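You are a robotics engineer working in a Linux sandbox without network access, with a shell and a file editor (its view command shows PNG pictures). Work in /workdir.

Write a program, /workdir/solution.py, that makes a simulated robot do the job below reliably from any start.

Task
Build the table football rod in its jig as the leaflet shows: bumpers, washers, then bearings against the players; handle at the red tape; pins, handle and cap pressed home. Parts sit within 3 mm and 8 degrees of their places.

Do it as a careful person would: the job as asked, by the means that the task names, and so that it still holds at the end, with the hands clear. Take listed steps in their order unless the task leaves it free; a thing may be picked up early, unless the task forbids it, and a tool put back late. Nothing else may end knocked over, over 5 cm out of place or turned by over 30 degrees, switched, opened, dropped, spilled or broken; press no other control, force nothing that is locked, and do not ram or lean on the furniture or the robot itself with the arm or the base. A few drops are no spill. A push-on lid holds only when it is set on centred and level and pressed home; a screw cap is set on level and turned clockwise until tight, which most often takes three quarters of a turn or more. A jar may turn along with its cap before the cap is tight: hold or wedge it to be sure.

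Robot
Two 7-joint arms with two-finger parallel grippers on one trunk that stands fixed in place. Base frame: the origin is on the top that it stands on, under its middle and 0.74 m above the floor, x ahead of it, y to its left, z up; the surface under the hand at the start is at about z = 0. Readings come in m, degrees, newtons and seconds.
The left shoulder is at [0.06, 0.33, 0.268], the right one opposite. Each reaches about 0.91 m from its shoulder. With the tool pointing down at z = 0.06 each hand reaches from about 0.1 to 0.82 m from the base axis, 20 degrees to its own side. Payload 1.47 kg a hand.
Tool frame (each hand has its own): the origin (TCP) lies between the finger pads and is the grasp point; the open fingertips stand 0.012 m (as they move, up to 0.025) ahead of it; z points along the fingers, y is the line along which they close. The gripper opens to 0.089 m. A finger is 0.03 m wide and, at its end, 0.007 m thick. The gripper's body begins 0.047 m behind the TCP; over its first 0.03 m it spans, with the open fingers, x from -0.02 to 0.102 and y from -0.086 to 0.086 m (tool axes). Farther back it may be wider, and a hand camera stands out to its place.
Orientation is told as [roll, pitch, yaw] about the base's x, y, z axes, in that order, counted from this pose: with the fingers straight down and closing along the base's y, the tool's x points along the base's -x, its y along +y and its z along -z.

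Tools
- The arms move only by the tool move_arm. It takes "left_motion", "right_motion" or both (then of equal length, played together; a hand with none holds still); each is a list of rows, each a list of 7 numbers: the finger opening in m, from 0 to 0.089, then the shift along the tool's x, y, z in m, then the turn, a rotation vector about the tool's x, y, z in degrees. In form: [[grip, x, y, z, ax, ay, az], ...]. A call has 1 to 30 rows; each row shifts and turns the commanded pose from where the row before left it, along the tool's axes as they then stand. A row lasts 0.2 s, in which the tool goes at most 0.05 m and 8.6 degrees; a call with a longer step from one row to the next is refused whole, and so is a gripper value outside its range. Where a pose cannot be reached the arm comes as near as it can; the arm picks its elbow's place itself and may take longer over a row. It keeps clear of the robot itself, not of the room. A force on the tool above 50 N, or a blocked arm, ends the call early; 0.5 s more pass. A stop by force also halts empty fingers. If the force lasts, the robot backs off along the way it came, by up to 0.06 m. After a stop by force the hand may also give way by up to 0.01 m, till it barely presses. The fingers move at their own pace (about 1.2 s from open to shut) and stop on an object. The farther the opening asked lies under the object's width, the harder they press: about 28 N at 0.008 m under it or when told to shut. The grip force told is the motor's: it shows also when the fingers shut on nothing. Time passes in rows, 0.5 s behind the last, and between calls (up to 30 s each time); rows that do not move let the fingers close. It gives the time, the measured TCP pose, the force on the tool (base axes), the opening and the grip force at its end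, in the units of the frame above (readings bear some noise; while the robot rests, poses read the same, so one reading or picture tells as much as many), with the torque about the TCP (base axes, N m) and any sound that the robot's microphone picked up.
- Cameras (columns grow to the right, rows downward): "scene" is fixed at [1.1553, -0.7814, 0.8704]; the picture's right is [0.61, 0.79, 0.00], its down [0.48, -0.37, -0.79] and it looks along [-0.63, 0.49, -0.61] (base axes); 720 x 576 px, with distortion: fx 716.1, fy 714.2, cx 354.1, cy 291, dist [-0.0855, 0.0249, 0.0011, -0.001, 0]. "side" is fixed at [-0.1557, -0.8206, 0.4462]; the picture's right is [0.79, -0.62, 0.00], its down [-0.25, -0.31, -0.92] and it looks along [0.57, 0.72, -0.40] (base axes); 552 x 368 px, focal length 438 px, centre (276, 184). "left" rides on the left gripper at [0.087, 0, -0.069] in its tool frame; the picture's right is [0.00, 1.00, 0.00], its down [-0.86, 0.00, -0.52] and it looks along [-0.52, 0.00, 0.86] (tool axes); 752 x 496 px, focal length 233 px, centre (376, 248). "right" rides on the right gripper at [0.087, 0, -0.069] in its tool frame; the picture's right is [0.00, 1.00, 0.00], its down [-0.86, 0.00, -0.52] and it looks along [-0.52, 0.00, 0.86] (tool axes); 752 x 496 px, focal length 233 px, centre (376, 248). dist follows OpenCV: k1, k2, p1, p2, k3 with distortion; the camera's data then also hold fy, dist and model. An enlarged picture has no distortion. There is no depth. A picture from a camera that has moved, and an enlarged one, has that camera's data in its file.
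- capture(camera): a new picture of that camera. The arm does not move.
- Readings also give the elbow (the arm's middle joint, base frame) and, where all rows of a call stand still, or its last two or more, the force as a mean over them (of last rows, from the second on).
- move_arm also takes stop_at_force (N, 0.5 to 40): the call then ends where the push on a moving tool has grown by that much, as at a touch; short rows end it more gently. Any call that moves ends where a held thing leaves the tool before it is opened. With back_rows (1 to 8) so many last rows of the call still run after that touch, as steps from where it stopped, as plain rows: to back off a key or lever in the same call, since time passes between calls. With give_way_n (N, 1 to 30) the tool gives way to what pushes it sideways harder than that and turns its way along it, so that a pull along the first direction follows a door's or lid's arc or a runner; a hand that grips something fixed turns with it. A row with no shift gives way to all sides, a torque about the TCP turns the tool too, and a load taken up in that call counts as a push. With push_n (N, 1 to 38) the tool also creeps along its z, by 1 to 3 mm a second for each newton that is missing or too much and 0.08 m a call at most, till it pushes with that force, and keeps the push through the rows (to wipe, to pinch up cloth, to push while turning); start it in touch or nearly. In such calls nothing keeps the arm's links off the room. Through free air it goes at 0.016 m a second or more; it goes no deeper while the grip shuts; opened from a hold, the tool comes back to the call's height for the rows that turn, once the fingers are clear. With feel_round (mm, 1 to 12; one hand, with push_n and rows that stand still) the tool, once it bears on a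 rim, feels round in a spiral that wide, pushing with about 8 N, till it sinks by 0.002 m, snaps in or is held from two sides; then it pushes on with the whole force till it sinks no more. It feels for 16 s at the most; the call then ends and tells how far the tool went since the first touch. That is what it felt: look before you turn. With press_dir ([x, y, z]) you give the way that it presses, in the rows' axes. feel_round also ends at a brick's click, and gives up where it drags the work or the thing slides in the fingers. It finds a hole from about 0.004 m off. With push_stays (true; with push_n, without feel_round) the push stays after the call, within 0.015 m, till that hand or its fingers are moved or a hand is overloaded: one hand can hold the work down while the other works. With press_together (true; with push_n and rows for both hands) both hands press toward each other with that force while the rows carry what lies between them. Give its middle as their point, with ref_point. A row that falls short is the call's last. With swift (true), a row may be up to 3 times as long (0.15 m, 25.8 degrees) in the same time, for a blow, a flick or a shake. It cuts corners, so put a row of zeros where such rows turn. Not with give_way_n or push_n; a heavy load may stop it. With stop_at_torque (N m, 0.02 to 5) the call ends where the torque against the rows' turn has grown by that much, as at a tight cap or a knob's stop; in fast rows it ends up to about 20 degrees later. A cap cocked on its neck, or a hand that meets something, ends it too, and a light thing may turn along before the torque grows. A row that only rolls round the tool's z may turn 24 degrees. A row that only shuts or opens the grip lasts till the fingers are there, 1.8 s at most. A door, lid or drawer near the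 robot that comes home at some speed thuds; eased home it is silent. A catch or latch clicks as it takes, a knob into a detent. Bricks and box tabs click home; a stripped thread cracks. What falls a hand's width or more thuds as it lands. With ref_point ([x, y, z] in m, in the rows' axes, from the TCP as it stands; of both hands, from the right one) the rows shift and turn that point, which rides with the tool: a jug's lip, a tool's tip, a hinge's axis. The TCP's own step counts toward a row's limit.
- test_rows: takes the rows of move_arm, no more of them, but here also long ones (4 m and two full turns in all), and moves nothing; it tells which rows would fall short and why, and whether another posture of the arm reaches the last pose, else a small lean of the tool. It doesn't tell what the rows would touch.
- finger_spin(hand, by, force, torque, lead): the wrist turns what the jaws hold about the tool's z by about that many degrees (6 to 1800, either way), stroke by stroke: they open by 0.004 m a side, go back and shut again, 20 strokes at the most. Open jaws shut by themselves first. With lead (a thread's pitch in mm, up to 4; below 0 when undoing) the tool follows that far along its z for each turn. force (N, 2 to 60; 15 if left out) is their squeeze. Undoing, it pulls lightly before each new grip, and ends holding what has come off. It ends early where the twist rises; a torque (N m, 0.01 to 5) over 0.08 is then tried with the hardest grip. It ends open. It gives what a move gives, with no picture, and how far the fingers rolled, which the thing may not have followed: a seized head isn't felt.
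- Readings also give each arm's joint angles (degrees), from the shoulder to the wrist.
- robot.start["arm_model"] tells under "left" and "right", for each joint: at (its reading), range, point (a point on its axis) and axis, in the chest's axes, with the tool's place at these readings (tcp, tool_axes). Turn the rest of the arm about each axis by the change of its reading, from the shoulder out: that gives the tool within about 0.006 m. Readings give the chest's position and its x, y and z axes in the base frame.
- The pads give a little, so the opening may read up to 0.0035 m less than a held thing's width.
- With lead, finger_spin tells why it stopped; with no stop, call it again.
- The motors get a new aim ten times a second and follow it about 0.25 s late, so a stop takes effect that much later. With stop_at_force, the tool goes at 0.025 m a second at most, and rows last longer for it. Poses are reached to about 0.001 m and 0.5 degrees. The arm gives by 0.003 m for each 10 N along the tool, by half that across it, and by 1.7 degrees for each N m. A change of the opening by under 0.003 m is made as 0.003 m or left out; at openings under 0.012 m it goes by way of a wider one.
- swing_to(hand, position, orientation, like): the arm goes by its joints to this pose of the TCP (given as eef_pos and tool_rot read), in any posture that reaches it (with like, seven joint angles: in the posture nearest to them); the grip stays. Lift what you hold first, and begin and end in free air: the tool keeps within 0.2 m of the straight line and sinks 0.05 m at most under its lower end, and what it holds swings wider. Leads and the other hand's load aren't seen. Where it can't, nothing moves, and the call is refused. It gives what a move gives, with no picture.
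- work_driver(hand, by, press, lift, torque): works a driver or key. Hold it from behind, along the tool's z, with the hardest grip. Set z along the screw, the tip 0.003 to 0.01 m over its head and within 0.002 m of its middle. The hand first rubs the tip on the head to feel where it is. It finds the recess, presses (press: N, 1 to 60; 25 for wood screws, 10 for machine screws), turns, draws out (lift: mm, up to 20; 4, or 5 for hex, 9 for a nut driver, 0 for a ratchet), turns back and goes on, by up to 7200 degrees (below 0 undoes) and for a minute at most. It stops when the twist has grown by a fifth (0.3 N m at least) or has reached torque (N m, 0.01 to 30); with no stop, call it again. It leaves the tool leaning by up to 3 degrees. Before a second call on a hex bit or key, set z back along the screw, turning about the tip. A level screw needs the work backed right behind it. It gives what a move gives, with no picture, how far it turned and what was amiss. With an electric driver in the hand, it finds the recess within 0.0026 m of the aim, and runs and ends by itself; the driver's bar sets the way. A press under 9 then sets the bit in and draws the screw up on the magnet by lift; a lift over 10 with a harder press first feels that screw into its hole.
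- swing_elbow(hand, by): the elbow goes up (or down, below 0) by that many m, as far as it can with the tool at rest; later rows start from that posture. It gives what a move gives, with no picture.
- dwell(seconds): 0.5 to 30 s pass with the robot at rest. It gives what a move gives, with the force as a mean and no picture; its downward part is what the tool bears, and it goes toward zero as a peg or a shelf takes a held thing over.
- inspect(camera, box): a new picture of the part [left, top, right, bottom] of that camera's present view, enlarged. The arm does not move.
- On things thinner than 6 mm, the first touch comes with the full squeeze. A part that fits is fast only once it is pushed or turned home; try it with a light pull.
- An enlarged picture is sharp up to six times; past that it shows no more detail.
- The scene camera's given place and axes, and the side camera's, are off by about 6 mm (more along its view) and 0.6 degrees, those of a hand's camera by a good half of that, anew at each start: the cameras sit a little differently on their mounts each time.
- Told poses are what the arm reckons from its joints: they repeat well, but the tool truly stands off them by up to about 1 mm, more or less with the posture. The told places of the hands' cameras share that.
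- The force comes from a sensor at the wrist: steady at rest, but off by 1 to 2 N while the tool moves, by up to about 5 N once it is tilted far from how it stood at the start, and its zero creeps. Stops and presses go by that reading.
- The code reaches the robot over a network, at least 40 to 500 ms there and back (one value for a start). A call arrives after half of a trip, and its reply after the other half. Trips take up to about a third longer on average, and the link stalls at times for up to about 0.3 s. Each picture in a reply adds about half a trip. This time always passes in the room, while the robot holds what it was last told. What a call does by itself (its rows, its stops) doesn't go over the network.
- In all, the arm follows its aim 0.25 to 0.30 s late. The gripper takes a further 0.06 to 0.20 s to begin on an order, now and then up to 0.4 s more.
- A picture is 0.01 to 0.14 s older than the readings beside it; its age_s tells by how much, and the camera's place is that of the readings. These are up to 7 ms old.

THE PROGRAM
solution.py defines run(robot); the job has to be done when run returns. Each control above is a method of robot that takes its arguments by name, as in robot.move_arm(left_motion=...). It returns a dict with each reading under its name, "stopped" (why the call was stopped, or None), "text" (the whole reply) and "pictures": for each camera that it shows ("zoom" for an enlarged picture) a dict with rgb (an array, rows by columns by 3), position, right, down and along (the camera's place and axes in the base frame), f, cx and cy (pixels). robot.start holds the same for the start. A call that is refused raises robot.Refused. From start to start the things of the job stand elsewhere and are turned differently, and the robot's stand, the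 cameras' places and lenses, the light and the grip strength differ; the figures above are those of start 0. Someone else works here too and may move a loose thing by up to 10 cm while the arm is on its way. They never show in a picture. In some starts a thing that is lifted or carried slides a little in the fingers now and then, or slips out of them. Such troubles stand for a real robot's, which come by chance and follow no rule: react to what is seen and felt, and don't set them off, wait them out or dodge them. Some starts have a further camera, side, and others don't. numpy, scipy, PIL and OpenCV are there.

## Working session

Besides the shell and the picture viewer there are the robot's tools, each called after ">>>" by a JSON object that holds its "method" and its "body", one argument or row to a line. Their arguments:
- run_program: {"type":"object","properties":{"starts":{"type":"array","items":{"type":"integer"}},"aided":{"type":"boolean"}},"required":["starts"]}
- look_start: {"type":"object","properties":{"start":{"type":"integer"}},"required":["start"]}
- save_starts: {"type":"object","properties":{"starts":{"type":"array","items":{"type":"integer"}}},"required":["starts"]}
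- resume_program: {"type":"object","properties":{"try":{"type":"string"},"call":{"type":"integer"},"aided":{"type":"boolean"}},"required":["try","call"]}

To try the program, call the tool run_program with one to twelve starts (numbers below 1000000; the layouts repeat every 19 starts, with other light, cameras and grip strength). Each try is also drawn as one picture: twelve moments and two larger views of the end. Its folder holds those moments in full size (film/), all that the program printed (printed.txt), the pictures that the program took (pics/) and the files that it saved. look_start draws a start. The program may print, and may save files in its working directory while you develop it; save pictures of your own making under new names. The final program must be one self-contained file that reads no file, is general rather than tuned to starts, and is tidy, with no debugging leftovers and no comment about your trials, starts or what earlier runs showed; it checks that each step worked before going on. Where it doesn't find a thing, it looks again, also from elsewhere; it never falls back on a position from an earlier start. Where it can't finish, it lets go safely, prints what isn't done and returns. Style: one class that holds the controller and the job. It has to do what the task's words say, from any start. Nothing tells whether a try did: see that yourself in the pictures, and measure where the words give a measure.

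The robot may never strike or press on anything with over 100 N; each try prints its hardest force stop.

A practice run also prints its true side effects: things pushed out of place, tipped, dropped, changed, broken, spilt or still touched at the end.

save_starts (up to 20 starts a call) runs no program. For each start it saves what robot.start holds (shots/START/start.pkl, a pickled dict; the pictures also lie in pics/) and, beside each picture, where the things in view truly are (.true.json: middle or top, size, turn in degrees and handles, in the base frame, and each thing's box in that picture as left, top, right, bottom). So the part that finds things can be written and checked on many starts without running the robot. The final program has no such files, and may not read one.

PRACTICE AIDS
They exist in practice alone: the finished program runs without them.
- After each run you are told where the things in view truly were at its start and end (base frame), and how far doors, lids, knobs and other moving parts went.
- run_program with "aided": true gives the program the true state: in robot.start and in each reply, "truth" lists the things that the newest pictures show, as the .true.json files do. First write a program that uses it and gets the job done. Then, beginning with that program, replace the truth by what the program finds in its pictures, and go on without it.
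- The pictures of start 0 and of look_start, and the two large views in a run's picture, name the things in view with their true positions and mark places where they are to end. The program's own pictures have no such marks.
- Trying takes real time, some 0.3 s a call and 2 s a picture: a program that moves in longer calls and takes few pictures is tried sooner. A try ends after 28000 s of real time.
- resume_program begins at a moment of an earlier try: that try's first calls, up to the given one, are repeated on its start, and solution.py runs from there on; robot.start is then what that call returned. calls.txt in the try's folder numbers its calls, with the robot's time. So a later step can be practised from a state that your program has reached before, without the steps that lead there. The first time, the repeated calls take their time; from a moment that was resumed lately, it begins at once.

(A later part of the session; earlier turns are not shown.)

```bash
cd /workdir
cat src/d_vision.py | sed -n '120,228p'
```

```text
        found = []
        for _, place in zip(range(4 + 6 * count), peaks):
            pose, mark = self.match(views, kind, place, skip)
            if mark > entry.sure / 2 and (kind in FIXTURES or self.has_room(kind, pose, skip)):
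                found = sorted(found + [(mark, pose)], key=lambda result: -result[0])
                found = [(mark, pose) for index, (mark, pose) in enumerate(found) if not any(
                    np.linalg.norm(spot(pose) - spot(other)) < max(entry.size) * MM for _, other in found[:index])]
            if sum(mark > entry.sure for mark, _ in found) >= count:
                break
        return [pose for _, pose in found[:count]]

    def note(self, views, kinds):
        """Adds the things of these kinds that the views show and that are not known yet."""
        for kind in kinds:
            known = len(self.all_of(kind))
            if known < KIT[kind].count:
                for number, pose in enumerate(self.detect(views, kind, KIT[kind].count - known), known + 1):
                    self.things.append(SimpleNamespace(name=f"{kind} {number}", kind=kind, pose=LIES[kind], fitted=False))
                    self.update(self.things[-1], pose)

    def sweep(self):
        """Closer pictures of the whole work top, piece by piece."""
        views = []
        for index, aside in enumerate(np.arange(-0.45, 0.46, 0.18)):
            for ahead in (0.16, 0.36, 0.52)[::1 if index % 2 else -1]:
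                point = np.array([ahead, aside, 0.0])
                hand = self.visit(point, 0.26)
                if hand:
                    views.append(self.snap(hand, point, 0.3))
        return views

    def take_stock(self):
        """Finds the jig, calibrates the cameras on it, and finds everything else."""
        views = self.survey()
        self.table = table_top(views)
        self.note(views, ["jig"])
        if not self.things:
            views += self.survey(OTHER_STANDS)
            self.note(views, ["jig"])
        if not self.things:
            raise Trouble("the jig was not found")
        self.calibrate([view for hand in HANDS for view in self.screw_views(hand)])
        for view in views:
            view.pose = shifted(view.pose @ self.mount_error[view.hand], -self.bias[view.hand])
        self.note(views, KIT)
        for look in (lambda: self.survey(OTHER_STANDS), self.sweep):
            if self.missing():
                self.note(look(), KIT)
        if self.missing():
            raise Trouble("not found: " + ", ".join(self.missing()))

    def missing(self):
        return [kind for kind in KIT if kind not in ("pin block", "rest", "dish") and len(self.all_of(kind)) < KIT[kind].count]

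    def find_again(self, thing):
        """Looks all over for a thing that is not where it was."""
        for look in (self.survey, lambda: self.survey(OTHER_STANDS), self.sweep):
            for pose in self.detect(look(), thing.kind, 1, [thing]):
                self.update(thing, pose)
                return
        raise Trouble(f"the {thing.kind} was not found again")

    def update(self, thing, pose):
        """A cap or handle looks alike from both ends, so it is taken to point about as before."""
        if thing.kind in IN_TRAY and axis(pose, 0) @ axis(thing.pose, 0) < 0:
            pose = turned_about(pose, spot(pose), 180.0)
        thing.pose = pose

    # ------------------------------------------------------------------ close looks

    def in_the_way(self, thing):
        """The pieces round a thing and in the hands, which may hide it or lie behind it."""
        middle, radius = extent(thing.kind)
        return self.scenery(placed(thing.pose, middle), radius + 0.04, [thing]) + [
            (self.held_pose(hand), part) for hand in HANDS if self.held[hand] for part in DRAWINGS[self.held[hand][0].kind]]

    def measure(self, view, thing, spread, turns=(0.0,), reach=0.009):
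        """Corrects a thing's pose by a close view. Returns False if it is not about where it should be."""
        middle, scenery = placed(thing.pose, extent(thing.kind)[0]), self.in_the_way(thing)
        axes = level_axes(thing.pose)
        plane = axes[:, 0], axes[:, 1] * (spread[1] >= spread[0] / 2)
        found = search(view, thing.kind, turned_about(thing.pose, middle, np.array(turns)), reach, scenery, plane)[0]
        pose, mark = max((fit([view], thing.kind, pose, spread, scenery, axes, 0.002) for pose in (thing.pose, found)),
                         key=lambda result: result[1])
        if mark > 0.6 * KIT[thing.kind].sure:
            thing.pose = pose
        return mark > 0.6 * KIT[thing.kind].sure

    def look_at(self, hand, thing, spread, turns=(0.0,), reach=0.009):
        middle, radius = extent(thing.kind)
        return self.measure(self.snap(hand, placed(thing.pose, middle), 2 * radius + 0.035), thing, spread, turns, reach)

    def look_in_hand(self, hand, toward=None):
        """Measures how the held thing sits in the fingers. Returns the view, which may take in a point too."""
        thing, tool, pose = self.held[hand][0], self.pose(hand), self.held_pose(hand)
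        middle, radius = extent(thing.kind)
        middle = placed(pose, middle)
        toward = middle if toward is None else toward
        view = self.snap(hand, (middle + toward) / 2, 2 * radius + 0.025 + np.linalg.norm(toward - middle) / 2)
        scenery = self.scenery(middle, radius + 0.1)
        pinch = placed(tool, Z * (tip_reach(self.width(hand)) - 0.005))
        firm = fit([view], thing.kind, pose, (1.2, 0.3, 1.2, 0.3, 1.5, 0.7), scenery, tool[:3, :3], 0.002)
        pivots = float(axis(pose, 0)[2] > -0.9)
        turns = np.unique(np.array([0.0, -7.0, 7.0, -14.0, 14.0, -24.0, 24.0]) * pivots)
        slid = search(view, thing.kind, turned_about(pose, pinch, turns, axis(tool, 1)), 0.009, scenery, (Z, np.zeros(3)))[0]
        slid = fit([view], thing.kind, slid, (2, 0.3, 3 * pivots, 0.3, 6 * pivots, 1), scenery, tool[:3, :3], 0.003)
        shown = [mark * len(outline(view, thing.kind, pose, scenery).points) for pose, mark in (firm, slid)]
        self.held[hand] = thing, inverse(slid[0] if slid[1] > firm[1] + 0.08 and shown[1] > shown[0] else firm[0]) @ tool
        return view
```

```bash
cd /workdir && ls && wc -l src/*.py && cat src/a_head.py src/b_shapes.py
```

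```text
__pycache__
build.sh
cal0_0.npy
cal0_1.npy
dev.py
dev_a.py
dev_collect.py
dev_r.py
ed.py
kin.py
lg.sh
lib0.py
mont.py
off.py
pics
runs
shots
solution.py
src
start0
t1.py
t2.py
t3.py
t4.py
t5.py
t6.py
t7.py
t8.py
tr.py
v.py
vw.py
  137 src/a_head.py
  156 src/b_shapes.py
  227 src/b_sight.py
  314 src/c_motion.py
  228 src/d_vision.py
  150 src/e_handling.py
  391 src/f_job.py
 1603 total
"""Builds the table football rod in its jig with two arms and their hand cameras."""

from itertools import product
from types import SimpleNamespace

import cv2
import numpy as np
from scipy.optimize import least_squares
from scipy.spatial import ConvexHull
from scipy.spatial.transform import Rotation

HANDS = ("left", "right")
SIDE = {"left": 1.0, "right": -1.0}
OTHER = {"left": "right", "right": "left"}
X, Y, Z = np.eye(3)
MM = 0.001
MAX_OPENING = 0.089


def unit(vector):
    return np.asarray(vector, float) / np.linalg.norm(vector)


def turn(axis, degrees):
    return Rotation.from_rotvec(np.multiply.outer(degrees, unit(axis)), degrees=True).as_matrix()


def heading(vector):
    return np.degrees(np.arctan2(vector[..., 1], vector[..., 0]))


def wrap(degrees, period=360.0):
    return (degrees + period / 2) % period - period / 2


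def attitude(yaw, pitch=0.0, roll=0.0):
    """Tool axes as columns. A positive pitch raises the camera's side of the hand."""
    return turn(Z, yaw) @ turn(Y, pitch) @ turn(X, roll) @ np.diag([-1.0, 1.0, -1.0])


def frame(position=(0.0, 0.0, 0.0), axes=np.eye(3)):
    """A pose, or a stack of them, as 4 by 4 matrices."""
    position = np.asarray(position, float)
    pose = np.zeros(np.broadcast_shapes(position.shape[:-1], axes.shape[:-2]) + (4, 4))
    pose[..., :3, :3], pose[..., :3, 3], pose[..., 3, 3] = axes, position, 1.0
    return pose


def spot(pose):
    return pose[..., :3, 3]


def axis(pose, index):
    return pose[..., :3, index]


def placed(pose, points):
    """Points of a frame, told in the frame that its pose is told in."""
    return np.asarray(points, float) @ np.swapaxes(pose[..., :3, :3], -1, -2) + (
        spot(pose)[..., None, :] if pose.ndim > 2 else spot(pose))


def inverse(pose):
    return np.linalg.inv(pose)


def shifted(pose, offset):
    return frame(offset) @ pose


def turned_about(pose, point, degrees, direction=Z):
    return frame(point, turn(direction, degrees)) @ shifted(pose, -np.asarray(point))


def level_axes(pose):
    return turn(Z, heading(axis(pose, 0)))


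def angle_between(first, second):
    return float(np.degrees(np.linalg.norm(Rotation.from_matrix(first[:3, :3].T @ second[:3, :3]).as_rotvec())))


def tip_reach(opening):
    """How far the fingertips stand ahead of the TCP at this opening."""
    return float(np.interp(opening, [0.0, 0.016, 0.032, 0.045, 0.06, 0.089],
                           [0.0241, 0.0249, 0.0246, 0.0235, 0.021, 0.0122]))


def lattice(low, high, spacing):
    """Points on the faces of a box."""
    lines = [np.linspace(a, b, int(np.ceil(abs(b - a) / spacing)) + 1) for a, b in zip(low, high)]
    points = np.stack(np.meshgrid(*lines), -1).reshape(-1, 3)
    return points[(np.isclose(points, low) | np.isclose(points, high)).any(1)]


def hand_cloud(opening):
    """Points on the gripper in the tool frame, and the room that each of them needs."""
    half, tip = opening / 2 / MM, tip_reach(opening) / MM
    finger = [((-11, half, tip - 4), (11, half + 7, tip), 5, 0),
              ((-15, half, tip - 34), (15, half + 7, tip - 4), 8, 0),
              ((-9, half + 7, tip - 42), (9, half + 13.5, tip - 8), 9, 0),
              ((-14, half + 4, tip - 58), (14, half + 22, tip - 42), 14, 2),
              ((-16, 10, -47), (16, 52 + half * 0.6, tip - 58), 20, 3),
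              ((-22, 10, -77), (30, 66 + half * 0.45, -47), 26, 4),
              ((30, 12, -100), (102, 46, -50), 25, 4),
              ((-43, 12, -150), (43, 45, -64), 29, 4)]
    points = [lattice(low, high, spacing) for low, high, spacing, _ in finger]
    room = np.concatenate([np.full(len(part), row[3]) for part, row in zip(points, finger)])
    points = np.concatenate(points)
    return np.concatenate([points, points * [1, -1, 1]]) * MM, np.tile(room, 2) * MM


def project(view, points):
    local = (np.asarray(points, float) - spot(view.pose)) @ view.pose[:3, :3]
    return view.centre + view.f * local[..., :2] / np.maximum(local[..., 2:], 1e-4)


def sight(view, pixels):
    flat = (np.asarray(pixels, float) - view.centre) / view.f
    return np.concatenate([flat, np.ones_like(flat[..., :1])], -1) @ view.pose[:3, :3].T


def on_plane(view, pixels, origin, normal=Z):
    """Where the lines of sight meet a plane."""
    rays, eye = sight(view, pixels), spot(view.pose)
    return eye + rays * (((origin - eye) @ normal) / (rays @ normal))[..., None]


def twist(values):
    """The pose that a shift and a rotation vector stand for."""
    return frame(values[:3], Rotation.from_rotvec(values[3:]).as_matrix())


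def told_pose(picture):
    axes = np.column_stack([picture["right"], picture["down"], picture["along"]])
    return frame(picture["position"], Rotation.from_matrix(axes).as_matrix())


def piece(colour, corners, solid=True):
    """A convex piece of a drawing, from its corners in mm. Markings are not solid."""
    corners = np.array(corners, float) * MM
    return SimpleNamespace(colour=colour, corners=corners, solid=solid, low=corners.min(0), high=corners.max(0),
                           planes=np.unique(ConvexHull(corners).equations.round(7), axis=0))


def block(colour, x, y, z, solid=True):
    x, y, z = [(-side, side) if np.isscalar(side) else side for side in (x, y, z)]
    return piece(colour, [(a, b, c) for a in x for b in y for c in z], solid)


def gap_to(pose, part, point):
    """From the box round a piece to a point, in the piece's axes."""
    local = (point - spot(pose)) @ pose[:3, :3]
    return local - np.clip(local, part.low, part.high)


def circle(radius, count=28):
    angles = np.linspace(0.0, 2 * np.pi, count, endpoint=False)
    return radius * np.column_stack([np.cos(angles), np.sin(angles)])


def turned(colour, profile, z=0.0, y=0.0, solid=True):
    """A piece that is round about x, from pairs of x and radius."""
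    return piece(colour, [(x, y + a, z + b) for x, radius in profile for a, b in circle(radius)], solid)


def dot(colour, x, y, z, radius):
    return piece(colour, [(x + a, y + b, z + c) for a, b in circle(radius, 20) for c in (-0.1, 0.1)], False)


def jaws(profile):
    """The two halves of a V block, from pairs of x and z."""
    return [piece("yellow", [(sign * x, y, z) for x, z in profile for y in (-19.8, 19.8)]) for sign in (-1, 1)]


def extent(kind):
    """The middle of a thing in its own frame, and the radius round it."""
    corners = np.concatenate([part.corners for part in DRAWINGS[kind]])
    middle = (corners.min(0) + corners.max(0)) / 2
    return middle, float(np.linalg.norm(corners - middle, axis=1).max())


# The kit. Players and chests have their origin under the pin hole and x toward the head; round parts
# have x along their axis, toward the pin's point and toward the mouth of the cap and of the handle.
STATIONS = (-170, 0, 170)
SCREWS = np.array([(x, y, 12.0) for x in (-62.0, 38.0) for y in (-85.0, 85.0)]) * MM
NESTS = [(kind, x, y, wide, long) for x in (-34, 34)
         for kind, y, wide, long in (("bumper", 117, 17, 15), ("washer", 69, 18.5, 6.5), ("bearing", 21, 23.5, 18))]
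NESTS += [("cap", 34, -52, 15, 15), ("handle", -34, -80, 19, 59)]
MARKINGS = [turned("red", [(-365, 8.1), (-345, 8.1)], solid=False)] + [dot("black", x, 0, 8, 2.6) for x in STATIONS]
DRAWINGS = {
    "player": [block("yellow", 20, 15, (0, 6.5)), *jaws([(4.6, 6.5), (4.6, 9.3), (10.2, 15), (20, 15), (20, 6.5)]),
               dot("black", 0, 0, 6.5, 2.8), block("white", (-35.4, -20.7), 12.5, (8, 23.6)),
               block("yellow", (-58.8, -35.4), 8.4, (11, 20)), block("black", (-72.3, -58.8), 10.6, (9.5, 22)),
               turned("skin", [(24, 6), (30, 10), (37.6, 10.2)], 15.5),
               turned("hair", [(37.6, 10.5), (42.5, 9), (46.2, 4)], 15.5)],
    "chest": [*jaws([(4.6, 8), (4.6, 5.6), (10.2, 0), (19.8, 0), (19.8, 8)]), block("yellow", 19.8, 14.8, (8, 13.7)),
              dot("black", 0, 0, 13.7, 2.9), block("white", 18.8, (8, 12), (13.6, 13.8), False),
              block("white", 18.8, (-12, -8), (13.6, 13.8), False)],
    "pin": [turned("black", [(-4, 5.3), (-3.2, 6), (4, 6)]), turned("steel", [(4, 2.15), (31.3, 2.15), (33, 1)])],
    "bumper": [turned("black", [(-11, 13), (11, 13)])],
    "washer": [turned("white", [(-2.5, 14.5), (2.5, 14.5)])],
    "bearing": [turned("blue", [(-14, 19.6), (-10.8, 19.6)]), turned("blue", [(-10.8, 14), (10.8, 14)]),
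                turned("blue", [(10.8, 19.6), (14, 19.6)])],
    "cap": [turned("grey", [(-10.8, 11.1), (10.8, 11.1)])],
    "handle": [turned("black", [(-54.5, 14.8), (54.5, 14.8)])],
    "rod": [turned("steel", [(x, 7.9), (x + 110, 7.9)]) for x in range(-440, 440, 110)] + MARKINGS,
    "markings": MARKINGS,
    "gleam": [turned("steel", [(x, 6.4), (x + 55, 6.4)]) for x in range(-440, 440, 55)],
    "rest": [block("wood", 15, 25, (0, 14))] + [block("wood", x, 10, (14, 26)) for x in ((-15, -9), (9, 15))],
    "jig": [block("wood", (-73, 60), 215, (0, 12))]
           + [block("wood", 24, (y - 19, y + 19), (12, 30)) for y in STATIONS]
           + [block("wood", (51, 59), (y - 10, y + 10), (12, 47)) for y in STATIONS],
    "screw": [dot("screw", 0, 0, 0, 4)],
    "tray": [block("wood", 66, 142, (0, 6))]
            + [block("wood", (x - wide, x + wide), (y - long, y + long), (6, 11)) for _, x, y, wide, long in NESTS],
    "pin block": [block("wood", 14, 60, (0, 25))],
    "dish": [block("white", 35, 35, (0, 25)), block("white", 12, 12, (25, 38))],
    "leaflet": [piece("white", [(x, y, z) for x, z in ((0, 0), (148, 264), (148, 0)) for y in (-210, 210)])],
}
COLOURS = {"table": (112, 74, 68), "wood": (187, 152, 95), "yellow": (215, 180, 45), "white": (225, 225, 225),
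           "black": (24, 21, 21), "blue": (50, 90, 170), "grey": (130, 130, 133), "steel": (150, 145, 145),
           "screw": (150, 150, 155), "skin": (225, 175, 140), "hair": (55, 38, 32), "red": (200, 40, 35)}

# How many of each there are, the mark of a sure match, and the patch that gives one away: its colours,
# its size and its place on the thing (mm).
KIT = {kind: SimpleNamespace(count=count, sure=sure, colours=colours.split(), size=size, patch=patch)
       for kind, count, sure, colours, size, patch in (
           ("jig", 1, 0.4, "wood", (133, 430), (-6.5, 0, 12)),
           ("leaflet", 1, 0.5, "white", (30, 400), (15, 0, 20)),
           ("tray", 1, 0.4, "wood", (132, 284), (0, 0, 6)),
           ("rod", 1, 0.4, "red", (14, 18), (-355, 0, 0)),
           ("player", 3, 0.36, "yellow wood", (34, 34), (0, 0, 10)),
           ("chest", 3, 0.36, "yellow wood white", (38, 38), (0, 0, 10)),
           ("pin block", 1, 0.4, "wood", (28, 120), (0, 0, 25)),
           ("rest", 2, 0.45, "wood", (30, 50), (0, 0, 14)),
           ("dish", 1, 0.25, "white grey", (66, 66), (0, 0, 20)),
           ("bearing", 2, 0.45, "blue", (28, 28), (0, 0, 0)),
           ("handle", 1, 0.5, "black", (100, 100), (0, 0, 0)),
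           ("bumper", 2, 0.6, "black", (22, 22), (0, 0, 0)),
           ("washer", 2, 0.55, "white", (14, 14), (0, 0, 0)),
           ("cap", 1, 0.42, "grey", (18, 18), (0, 0, 0)),
           ("pin", 3, 0.58, "black", (9, 9), (0, 0, 0)))}
FIXTURES = ("jig", "leaflet", "tray", "pin block", "rest", "dish")
IN_TRAY = ("bumper", "washer", "bearing", "cap", "handle")

# For the larger things, the turns that are tried (to either side, and their step) and the shifts (m).
SWEEPS = {"jig": (12.0, 1.5, 0.02), "leaflet": (9.0, 3.0, 0.08), "tray": (12.0, 2.0, 0.02), "rod": (6.0, 0.5, 0.006),
          "pin block": (12.0, 4.0, 0.012), "rest": (6.0, 6.0, 0.01), "dish": (45.0, 10.0, 0.01),
          "handle": (180.0, 10.0, 0.02)}

# How the parts lie when they are the right way up.
LIES = {kind: frame() for kind in KIT}
LIES.update({kind: frame(Z * DRAWINGS[kind][0].high[2], turn(Z, -90.0 if kind == "cap" else 90.0)) for kind in IN_TRAY},
            pin=frame(Z * 0.0065, turn(Y, 8.0)), rod=frame(Z * 0.022, turn(Z, 90.0)))

# Ways to take a part that lies with its x level: the closing line's turn from its y, its width there,
# the height of the gripped spot, how far the tips pass it, the least height of the tips over the
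# table (all mm), the hand's pitches, how far off the pad's middle the spot may be, and a demerit.
# A part sits exactly in the jaws only in the way without demerit; the others serve to fetch it out.
LEANS = (0, -15, 15, -30, 30)
GRIPS = {
    "player": [(0, 40, 10, 7, 1.5, LEANS, 0, 0.0)],
    "chest": [(0, 30, 12, 3.2, 8.8, (0,), 0, 0.0), (0, 40, 5, 4, 1, LEANS, 8, 0.1), (90, 40, 7, 5, 1, LEANS, 8, 0.1)],
    "pin": [(0, 12, 0, 5, 0.8, (-8, 0, -15), 0, 0.0), (0, 12, 0, 3.5, 0.8, LEANS, 8, 0.1),
            (25, 12, 0, 4, 0.8, LEANS, 8, 0.2), (-25, 12, 0, 4, 0.8, LEANS, 8, 0.2),
            (90, 8.4, 4.4, 1.8, 8.8, (0, -10, 10, -20, 20), 9, 0.3)],
    "bumper": [(0, 26, 0, 6, 1.5, LEANS, 0, 0.0)],
    "washer": [(0, 29, 0, 7, 1.5, LEANS, 0, 0.0)],
    "bearing": [(0, 39, 0, 9, 1.5, LEANS, 0, 0.0)],
    "cap": [(0, 22, 0, 5, 1.5, LEANS, 0, 0.0)],
    "handle": [(0, 30, 0, 7, 1.5, LEANS, 0, 0.0)],
}
SQUEEZE = {"bumper": 0.003}
HOVER = 0.05

FAIR = 0.2

# Places in the jig and on the rod (m): heights over the table, and distances from the rod's middle.
PLAYER_FLOOR, ROD_HEIGHT, CHEST_TOP = 0.030, 0.0455, 0.060
ROD_END = 0.440
SEATS = {"bumper": 0.201, "washer": 0.2145, "bearing": 0.231, "cap": 0.435, "handle": 0.425}
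THREAD = {"bumper": 0.026, "washer": 0.02, "bearing": 0.03, "cap": 0.013, "handle": 0.066}
FINGER_EDGE = 0.015
FINGERTIP = ((-0.015, 0.004), (-0.011, 0.0), (0.011, 0.0), (0.015, 0.004))
PRESS = 32.0
GIVE = 0.0003
PECKS = ((0, 0), (1.3, 0), (-1.3, 0), (0, 1.3), (0, -1.3), (2.6, 0), (-2.6, 0), (1.3, 1.3), (-1.3, -1.3), (1.3, -1.3),
         (-1.3, 1.3))

# Where the hands stand to look over the table: how far ahead, how far to their sides, and their pitch.
STANDS = ((0.42, 0.25, 12.0), (0.28, 0.18, 0.0))
OTHER_STANDS = ((0.34, 0.14, 12.0), (0.42, 0.42, 12.0), (0.26, 0.34, 0.0))
```

```bash
cd /workdir && cat src/c_motion.py
```

```text
class Trouble(Exception):
    """The job cannot go on. Its argument says why."""


class Lost(Exception):
    """A thing has left the fingers. Its argument is that thing."""


class RodBuilder:
    """Drives the robot and does the job. Lengths are in m, angles in degrees, forces in N."""

    def __init__(self, robot):
        self.robot = robot
        self.state = robot.start
        self.arms = robot.start["arm_model"]
        self.chest = np.array(robot.start["chest position"])
        self.bias = {hand: np.zeros(3) for hand in HANDS}
        self.aim = {hand: self.pose(hand) for hand in HANDS}
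        self.opening = {hand: min(MAX_OPENING, self.width(hand)) for hand in HANDS}
        self.shoulder = {hand: self.chest + self.arms[hand]["point"][0] for hand in HANDS}
        self.mount, self.lens = {}, {}
        for hand in HANDS:
            picture = robot.start["pictures"][hand]
            tool = frame(spot(self.pose(hand)), np.array(self.arms[hand]["tool_axes"]).T)
            self.mount[hand] = inverse(tool) @ told_pose(picture)
            self.lens[hand] = picture["f"], np.array([picture["cx"], picture["cy"]]), picture["rgb"].shape[1::-1]
        self.mount_error = {hand: np.eye(4) for hand in HANDS}
        self.things = []
        self.table = None
        self.held = {hand: None for hand in HANDS}
        self.walls = [(frame(self.chest * [1, 1, 0]), block("grey", 45, 45, (0, 600)))]
        self.walls += [(frame(self.shoulder[hand] * [1, 1, 0], turn(Z, yaw)), block("white", half, half, (0, top)))
                       for hand in HANDS for yaw in (0.0, 30.0, 60.0) for half, top in ((45, 330), (52, 12))]

    # ------------------------------------------------------------------ readings

    def pose(self, hand):
        roll, pitch, yaw = self.state[hand + "_tool_rot"]
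        return frame(self.state[hand + "_eef_pos"] - self.bias[hand], attitude(yaw, pitch, roll))

    def joints(self, hand):
        return np.array(self.state[hand + "_joint angles"], float)

    def width(self, hand):
        return self.state[hand + "_grip_width"]

    def force(self, hand):
        return np.array(self.state[hand + "_contact_force"])

    def held_pose(self, hand):
        return self.pose(hand) @ inverse(self.held[hand][1])

    def mind_hold(self):
        """Fingers that reach the opening asked for hold nothing."""
        for hand in HANDS:
            if self.held[hand] and self.width(hand) < self.opening[hand] + 0.0007:
                thing = self.held[hand][0]
                thing.pose, self.held[hand] = self.held_pose(hand), None
                raise Lost(thing)

    # ------------------------------------------------------------------ kinematics and clearance

    def chain(self, hand, angles):
        """The tool's poses, and each joint's point and axis, for rows of joint angles."""
        arm = self.arms[hand]
        pose = frame(np.tile(self.chest, (len(angles), 1)))
        points, spins = [], []
        for point, spin, change in zip(arm["point"], arm["axis"], (angles - arm["at"]).T):
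            points.append(placed(pose, [point])[:, 0])
            spins.append(pose[:, :3, :3] @ unit(spin))
            swing = turn(spin, change)
            pose = pose @ frame(point - swing @ point, swing)
        tool = Rotation.from_matrix(np.array(arm["tool_axes"]).T).as_matrix()
        return pose @ frame(arm["tcp"], tool), np.stack(points, 1), np.stack(spins, 1)

    def postures(self, hand, poses, seeds=None):
        """Joint angles with the elbow up for tool poses, and the degrees left to the nearest stop."""
        if seeds is None:
            seeds = np.tile([0.0, 0.0, 0.0, 125.0, 0.0, 55.0, 0.0], (len(poses), 1))
            wrist = spot(poses) - 0.2 * axis(poses, 2) - self.shoulder[hand]
            seeds[:, 0] = heading(wrist) * self.arms[hand]["axis"][0][2]
            tool, _, spins = self.chain(hand, seeds)
            across = np.einsum("ni,ni->n", np.cross(axis(tool, 1), axis(poses, 1)), spins[:, 6])
            seeds[:, 6] = np.degrees(np.arctan2(across, np.einsum("ni,ni->n", axis(tool, 1), axis(poses, 1))))
        angles = np.array(seeds, float)
        low, high = np.array(self.arms[hand]["range"]).T
        for _ in range(30):
            tool, points, spins = self.chain(hand, angles)
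            tilt = Rotation.from_matrix(poses[:, :3, :3] @ tool[:, :3, :3].swapaxes(1, 2)).as_rotvec()
            error = np.hstack([spot(poses) - spot(tool), 0.3 * tilt])
            lever = np.concatenate([np.cross(spins, spot(tool)[:, None] - points), 0.3 * spins], 2)
            solver = lever @ np.linalg.inv(lever.swapaxes(1, 2) @ lever + 1e-4 * np.eye(6))
            wish = np.radians(angles) * [0, 0, -0.5, 0, 0, 0, 0]
            rest = error - np.einsum("nji,nj->ni", lever, wish)
            step = wish + np.einsum("nji,ni->nj", solver, rest)
            angles += np.degrees(step / np.maximum(1.0, np.abs(step).max(1, keepdims=True) / 0.4))
            angles[:, 6] = wrap(angles[:, 6])
            angles[:, :6] = np.clip(angles[:, :6], low[:6], high[:6])
        spare = np.minimum(angles - low, high - angles)
        spare[:, 3] = np.minimum(spare[:, 3], angles[:, 3] - 25.0)
        return angles, np.where(np.linalg.norm(error, axis=1) < 0.002, spare.min(1), -90.0)

    def pieces(self, skip=()):
        """The pieces of all known things that no hand holds, each with its thing's pose."""
        skip = [thing.name for thing in skip] + [held[0].name for held in self.held.values() if held]
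        return [(thing.pose, part) for thing in self.things if thing.name not in skip for part in DRAWINGS[thing.kind]]

    def clearance(self, clouds, room, skip=(), enough=0.03):
        """How much more than its room each cloud of points keeps from the things in the room."""
        least = np.full(len(clouds), enough)
        reach = enough + np.max(room)
        low, high = clouds.min(1) - reach, clouds.max(1) + reach
        for pose, part in self.walls + self.pieces(skip):
            middle, half = placed(pose, (part.low + part.high) / 2), (part.high - part.low) / 2
            extent = np.abs(pose[:3, :3]) @ half
            near = ((middle + extent > low) & (middle - extent < high)).all(1)
            if part.solid and near.any():
                local = (clouds[near] - spot(pose)) @ pose[:3, :3]
                outside = np.maximum(part.low - local, local - part.high)
                distance = np.sqrt((np.maximum(outside, 0.0) ** 2).sum(2)) + np.minimum(outside.max(2), 0.0)
                if len(part.planes) == 5:
                    distance = np.maximum(distance, (local @ part.planes[:, :3].T + part.planes[:, 3]).max(2))
                least[near] = np.minimum(least[near], (distance - room).min(1))
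        return least

    def arm_clearance(self, hand, angles, opening, skip=(), load=()):
        """The same for the forearm, the hand and points that the hand carries, table included."""
        tool, points, spins = self.chain(hand, angles)
        local, room = hand_cloud(opening)
        local = np.concatenate([local, np.reshape(load, (-1, 3))])
        room = np.concatenate([room, np.zeros(len(load))])
        elbow, wrist, flange = points[:, 3], points[:, 5], spot(tool) - 0.24 * axis(tool, 2)
        links = [elbow + (wrist - elbow) * share for share in np.linspace(0.3, 1.0, 7)]
        links += [flange, flange + 0.05 * axis(tool, 2), flange + 0.09 * axis(tool, 2)]
        clouds = np.concatenate([placed(tool, local), np.stack(links, 1)], 1)
        room = np.concatenate([room, np.full(len(links), 0.058)])
        over_table = (clouds[:, :, 2] - room)[:, room > 0].min(1)
        return np.minimum(self.clearance(clouds, room, skip), over_table)

    def rate(self, hand, poses, opening, skip=(), ample=0.006):
        """Marks tool poses from 1 (roomy and well in reach) down to below 0 (not possible)."""
        angles, spare = self.postures(hand, poses)
        marks = np.minimum((spare - 4.0) / 14.0, 1.0)
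        able = marks > 0
        if able.any():
            free = np.minimum(self.arm_clearance(hand, angles[able], opening, skip) / ample, 1.0)
            marks[able] = np.minimum(marks[able], free) * 0.8 + 0.1 * (marks[able] + free) * (free > 0)
        return marks

    # ------------------------------------------------------------------ moves

    def rows(self, hand, poses, step=0.04, least=1):
        """Rows that lead from the present aim through the poses, each along a straight line."""
        here, rows = self.aim[hand], []
        for goal in poses:
            change = inverse(here) @ goal
            spin = Rotation.from_matrix(change[:3, :3]).as_rotvec(degrees=True)
            count = int(np.ceil(max(least, np.linalg.norm(spot(change)) / step, np.linalg.norm(spin) / 8.0)))
            for share in np.arange(count) / count:
                shift = Rotation.from_rotvec(-spin * share, degrees=True).apply(spot(change)) / count
                rows.append([self.opening[hand], *map(float, shift), *map(float, spin / count)])
            here = goal
        return rows

    def still(self, hand, count=1):
        return [[self.opening[hand]] + [0.0] * 6] * count

    def play(self, motions, **options):
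        """Plays the rows of one or both hands. Returns False if they did not run to their end."""
        length = max(len(rows) for rows in motions.values())
        motions = {hand: rows + self.still(hand, length - len(rows)) for hand, rows in motions.items()}
        for start in range(0, length, 30):
            part = {hand: rows[start:start + 30] for hand, rows in motions.items()}
            self.state = self.robot.move_arm(**{hand + "_motion": rows for hand, rows in part.items()}, **options)
            cut = bool(self.state["stopped"]) or "out of reach" in self.state["text"]
            for hand, rows in part.items():
                before = after = self.aim[hand]
                for row in rows:
                    after = after @ twist([*row[1:4], *np.radians(row[4:])])
                way = spot(after) - spot(before)
                if cut and "on the row's line" in self.state["text"] and np.linalg.norm(way) > 1e-6:
                    after = shifted(before, unit(way) * ((spot(self.pose(hand)) - spot(before)) @ unit(way)))
                elif cut or "push_n" in options or "give_way_n" in options:
                    after = self.pose(hand)
                slack = 0.004 + GIVE * np.linalg.norm(self.force(hand))
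                self.aim[hand] = after if np.linalg.norm(spot(after) - spot(self.pose(hand))) < slack else self.pose(hand)
            self.mind_hold()
            if cut:
                return False
        return True

    def move(self, hand, pose, step=0.04, rest=0, **options):
        return self.play({hand: self.rows(hand, [pose], step) + self.still(hand, rest)}, **options)

    def shift(self, hand, offset, **options):
        return self.move(hand, shifted(self.aim[hand], offset), **options)

    def settle(self, hand, pose, within=0.0005):
        """Moves to a pose and takes out what the joints' friction leaves of the way."""
        self.move(hand, pose, step=0.02, rest=1)
        for _ in range(6):
            error = spot(pose) - spot(self.pose(hand))
            if np.linalg.norm(error) < within or np.linalg.norm(error) > 0.004:
                break
            self.shift(hand, error * 0.5)

    def set_grip(self, hand, opening):
        self.opening[hand] = float(np.clip(opening, 0.0, MAX_OPENING))
        self.play({hand: self.still(hand)})

    def swing(self, hand, pose, angles):
        roll, pitch, yaw = Rotation.from_matrix(pose[:3, :3] @ np.diag([-1.0, 1.0, -1.0])).as_euler("xyz", degrees=True)
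        try:
            self.state = self.robot.swing_to(hand=hand, position=(spot(pose) + self.bias[hand]).tolist(),
                                             orientation=[roll, pitch, yaw], like=angles.tolist())
        except self.robot.Refused:
            return self.move(hand, pose)
        self.aim[hand] = self.pose(hand) if self.state["stopped"] else pose
        self.mind_hold()
        return not self.state["stopped"]

    def route(self, hand, goal):
        """Postures that lead to a goal posture with the arm and its load clear of the room."""
        ends = np.array([self.joints(hand), goal])
        poses = self.chain(hand, ends)[0]
        load = ()
        if self.held[hand]:
            thing, grasp = self.held[hand]
            load = placed(inverse(grasp), np.concatenate([lattice(part.low, part.high, 0.03)
                                                          for part in DRAWINGS[thing.kind] if part.solid]))
        wanted = min(0.02, self.arm_clearance(hand, ends, self.opening[hand], load=load).min() - 0.002)
        best = -np.inf, None
        for rise, hub in ((0, 0), (0, 0.12), (0.04, 0), (0.04, 0.16), (0.1, 0), (0.08, 0.22), (0.15, 0.3)):
            stops = list(ends)
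            if rise:
                raised, spare = self.postures(hand, shifted(poses, Z * rise), ends)
                stops[1:1] = list(raised[spare > 0])
            if hub:
                middle = ends.mean(0)[None]
                pose = self.chain(hand, middle)[0]
                outward = (spot(pose)[0] - self.shoulder[hand]) * [1, 1, 0]
                pose[0, :3, 3] += unit(outward) * (np.clip(np.linalg.norm(outward), 0.27, 0.42) - np.linalg.norm(outward))
                pose[0, 2, 3] = max(hub, spot(poses)[:, 2].mean())
                middle, spare = self.postures(hand, pose, middle)
                stops[len(stops) // 2:len(stops) // 2] = list(middle[spare > 0])
            way = np.concatenate([np.linspace(a, b, 3 + int(np.abs(b - a).max() / 4)) for a, b in zip(stops, stops[1:])])
            free = self.arm_clearance(hand, way, self.opening[hand], load=load).min()
            if free > best[0]:
                best = free, stops
            if free >= wanted:
                break
        return best[1]

    def travel(self, hand, pose):
        """Goes through free air to a pose, by the joints, in hops that stay near a checked path."""
        stops = self.route(hand, self.postures(hand, pose[None])[0][0])
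        hops = []
        for first, last in zip(stops, stops[1:]):
            count = int(np.ceil(np.max(np.abs(last - first) / [50, 50, 50, 60, 90, 90, 170])))
            hops += list(np.linspace(first, last, max(count, 1) + 1)[1:])
        for angles, via in zip(hops, [*self.chain(hand, np.array(hops))[0][:-1], pose]):
            if not self.swing(hand, via, angles):
                return False
        return self.play({hand: self.still(hand)})

    def park(self, hand):
        pose = frame(self.shoulder[hand] * [1, 1, 0] + [0.12, SIDE[hand] * 0.27, 0.27], attitude(180 + SIDE[hand] * 60))
        if np.linalg.norm(spot(self.pose(hand)) - spot(pose)) > 0.02:
            self.travel(hand, pose)

    # ------------------------------------------------------------------ cameras

    def camera(self, hand, pose=None):
        """The whole view that the hand's camera has with the tool at a pose, without a picture."""
        f, centre, size = self.lens[hand]
        pose = self.pose(hand) if pose is None else pose
        return SimpleNamespace(f=f, centre=centre - 0.5, size=np.array(size, float),
                               pose=pose @ self.mount[hand] @ self.mount_error[hand])

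    def enlarge(self, hand, box):
        picture = self.robot.inspect(camera=hand, box=[int(round(edge)) for edge in box])["pictures"]["zoom"]
        pose = shifted(told_pose(picture) @ self.mount_error[hand], -self.bias[hand])
        return make_view(picture, pose, [(self.pose(hand), part) for part in finger_pieces(self.width(hand))], hand)

    def snap(self, hand, point, span):
        """An enlarged picture of a region, span wide, round a point."""
        camera = self.camera(hand)
        depth = max((point - spot(camera.pose)) @ axis(camera.pose, 2), 0.03)
        half = np.minimum(max(40.0, camera.f * span / depth / 2), camera.size / 2)
        middle = np.clip(project(camera, point), half, camera.size - half)
        return self.enlarge(hand, [*(middle - half), *(middle + half)])

    def viewpoint(self, hand, point, distance, yaw, slant=0.0):
        """Tool poses whose camera sees a point from this far, slant degrees off the plumb line."""
        axes = attitude(yaw, 12.0 - slant)
        line = axes @ turn(Y, -12.0) @ Z
        return frame(point - line * distance - axes @ spot(self.mount[hand]), axes)

    def visit(self, point, distance, yaws=range(0, 360, 30), slants=(0.0, 15.0, 30.0)):
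        """Brings the camera of the hand that suits best over a point. Returns that hand."""
        options = []
        for hand in HANDS:
            poses = np.array([self.viewpoint(hand, point, distance, yaw, slant) for slant in slants for yaw in yaws])
            effort = np.abs(self.postures(hand, poses)[0] - self.joints(hand)).max(1)
            marks = self.rate(hand, poses, self.opening[hand], ample=0.02) - effort / 1000
            marks -= np.repeat(np.arange(len(slants)), len(yaws)) * 0.1
            options.append((marks.max(), hand, poses[marks.argmax()]))
        mark, hand, pose = max(options, key=lambda option: option[0])
        if mark < -0.4:
            return None
        self.park(OTHER[hand])
        self.travel(hand, pose)
        return hand
```

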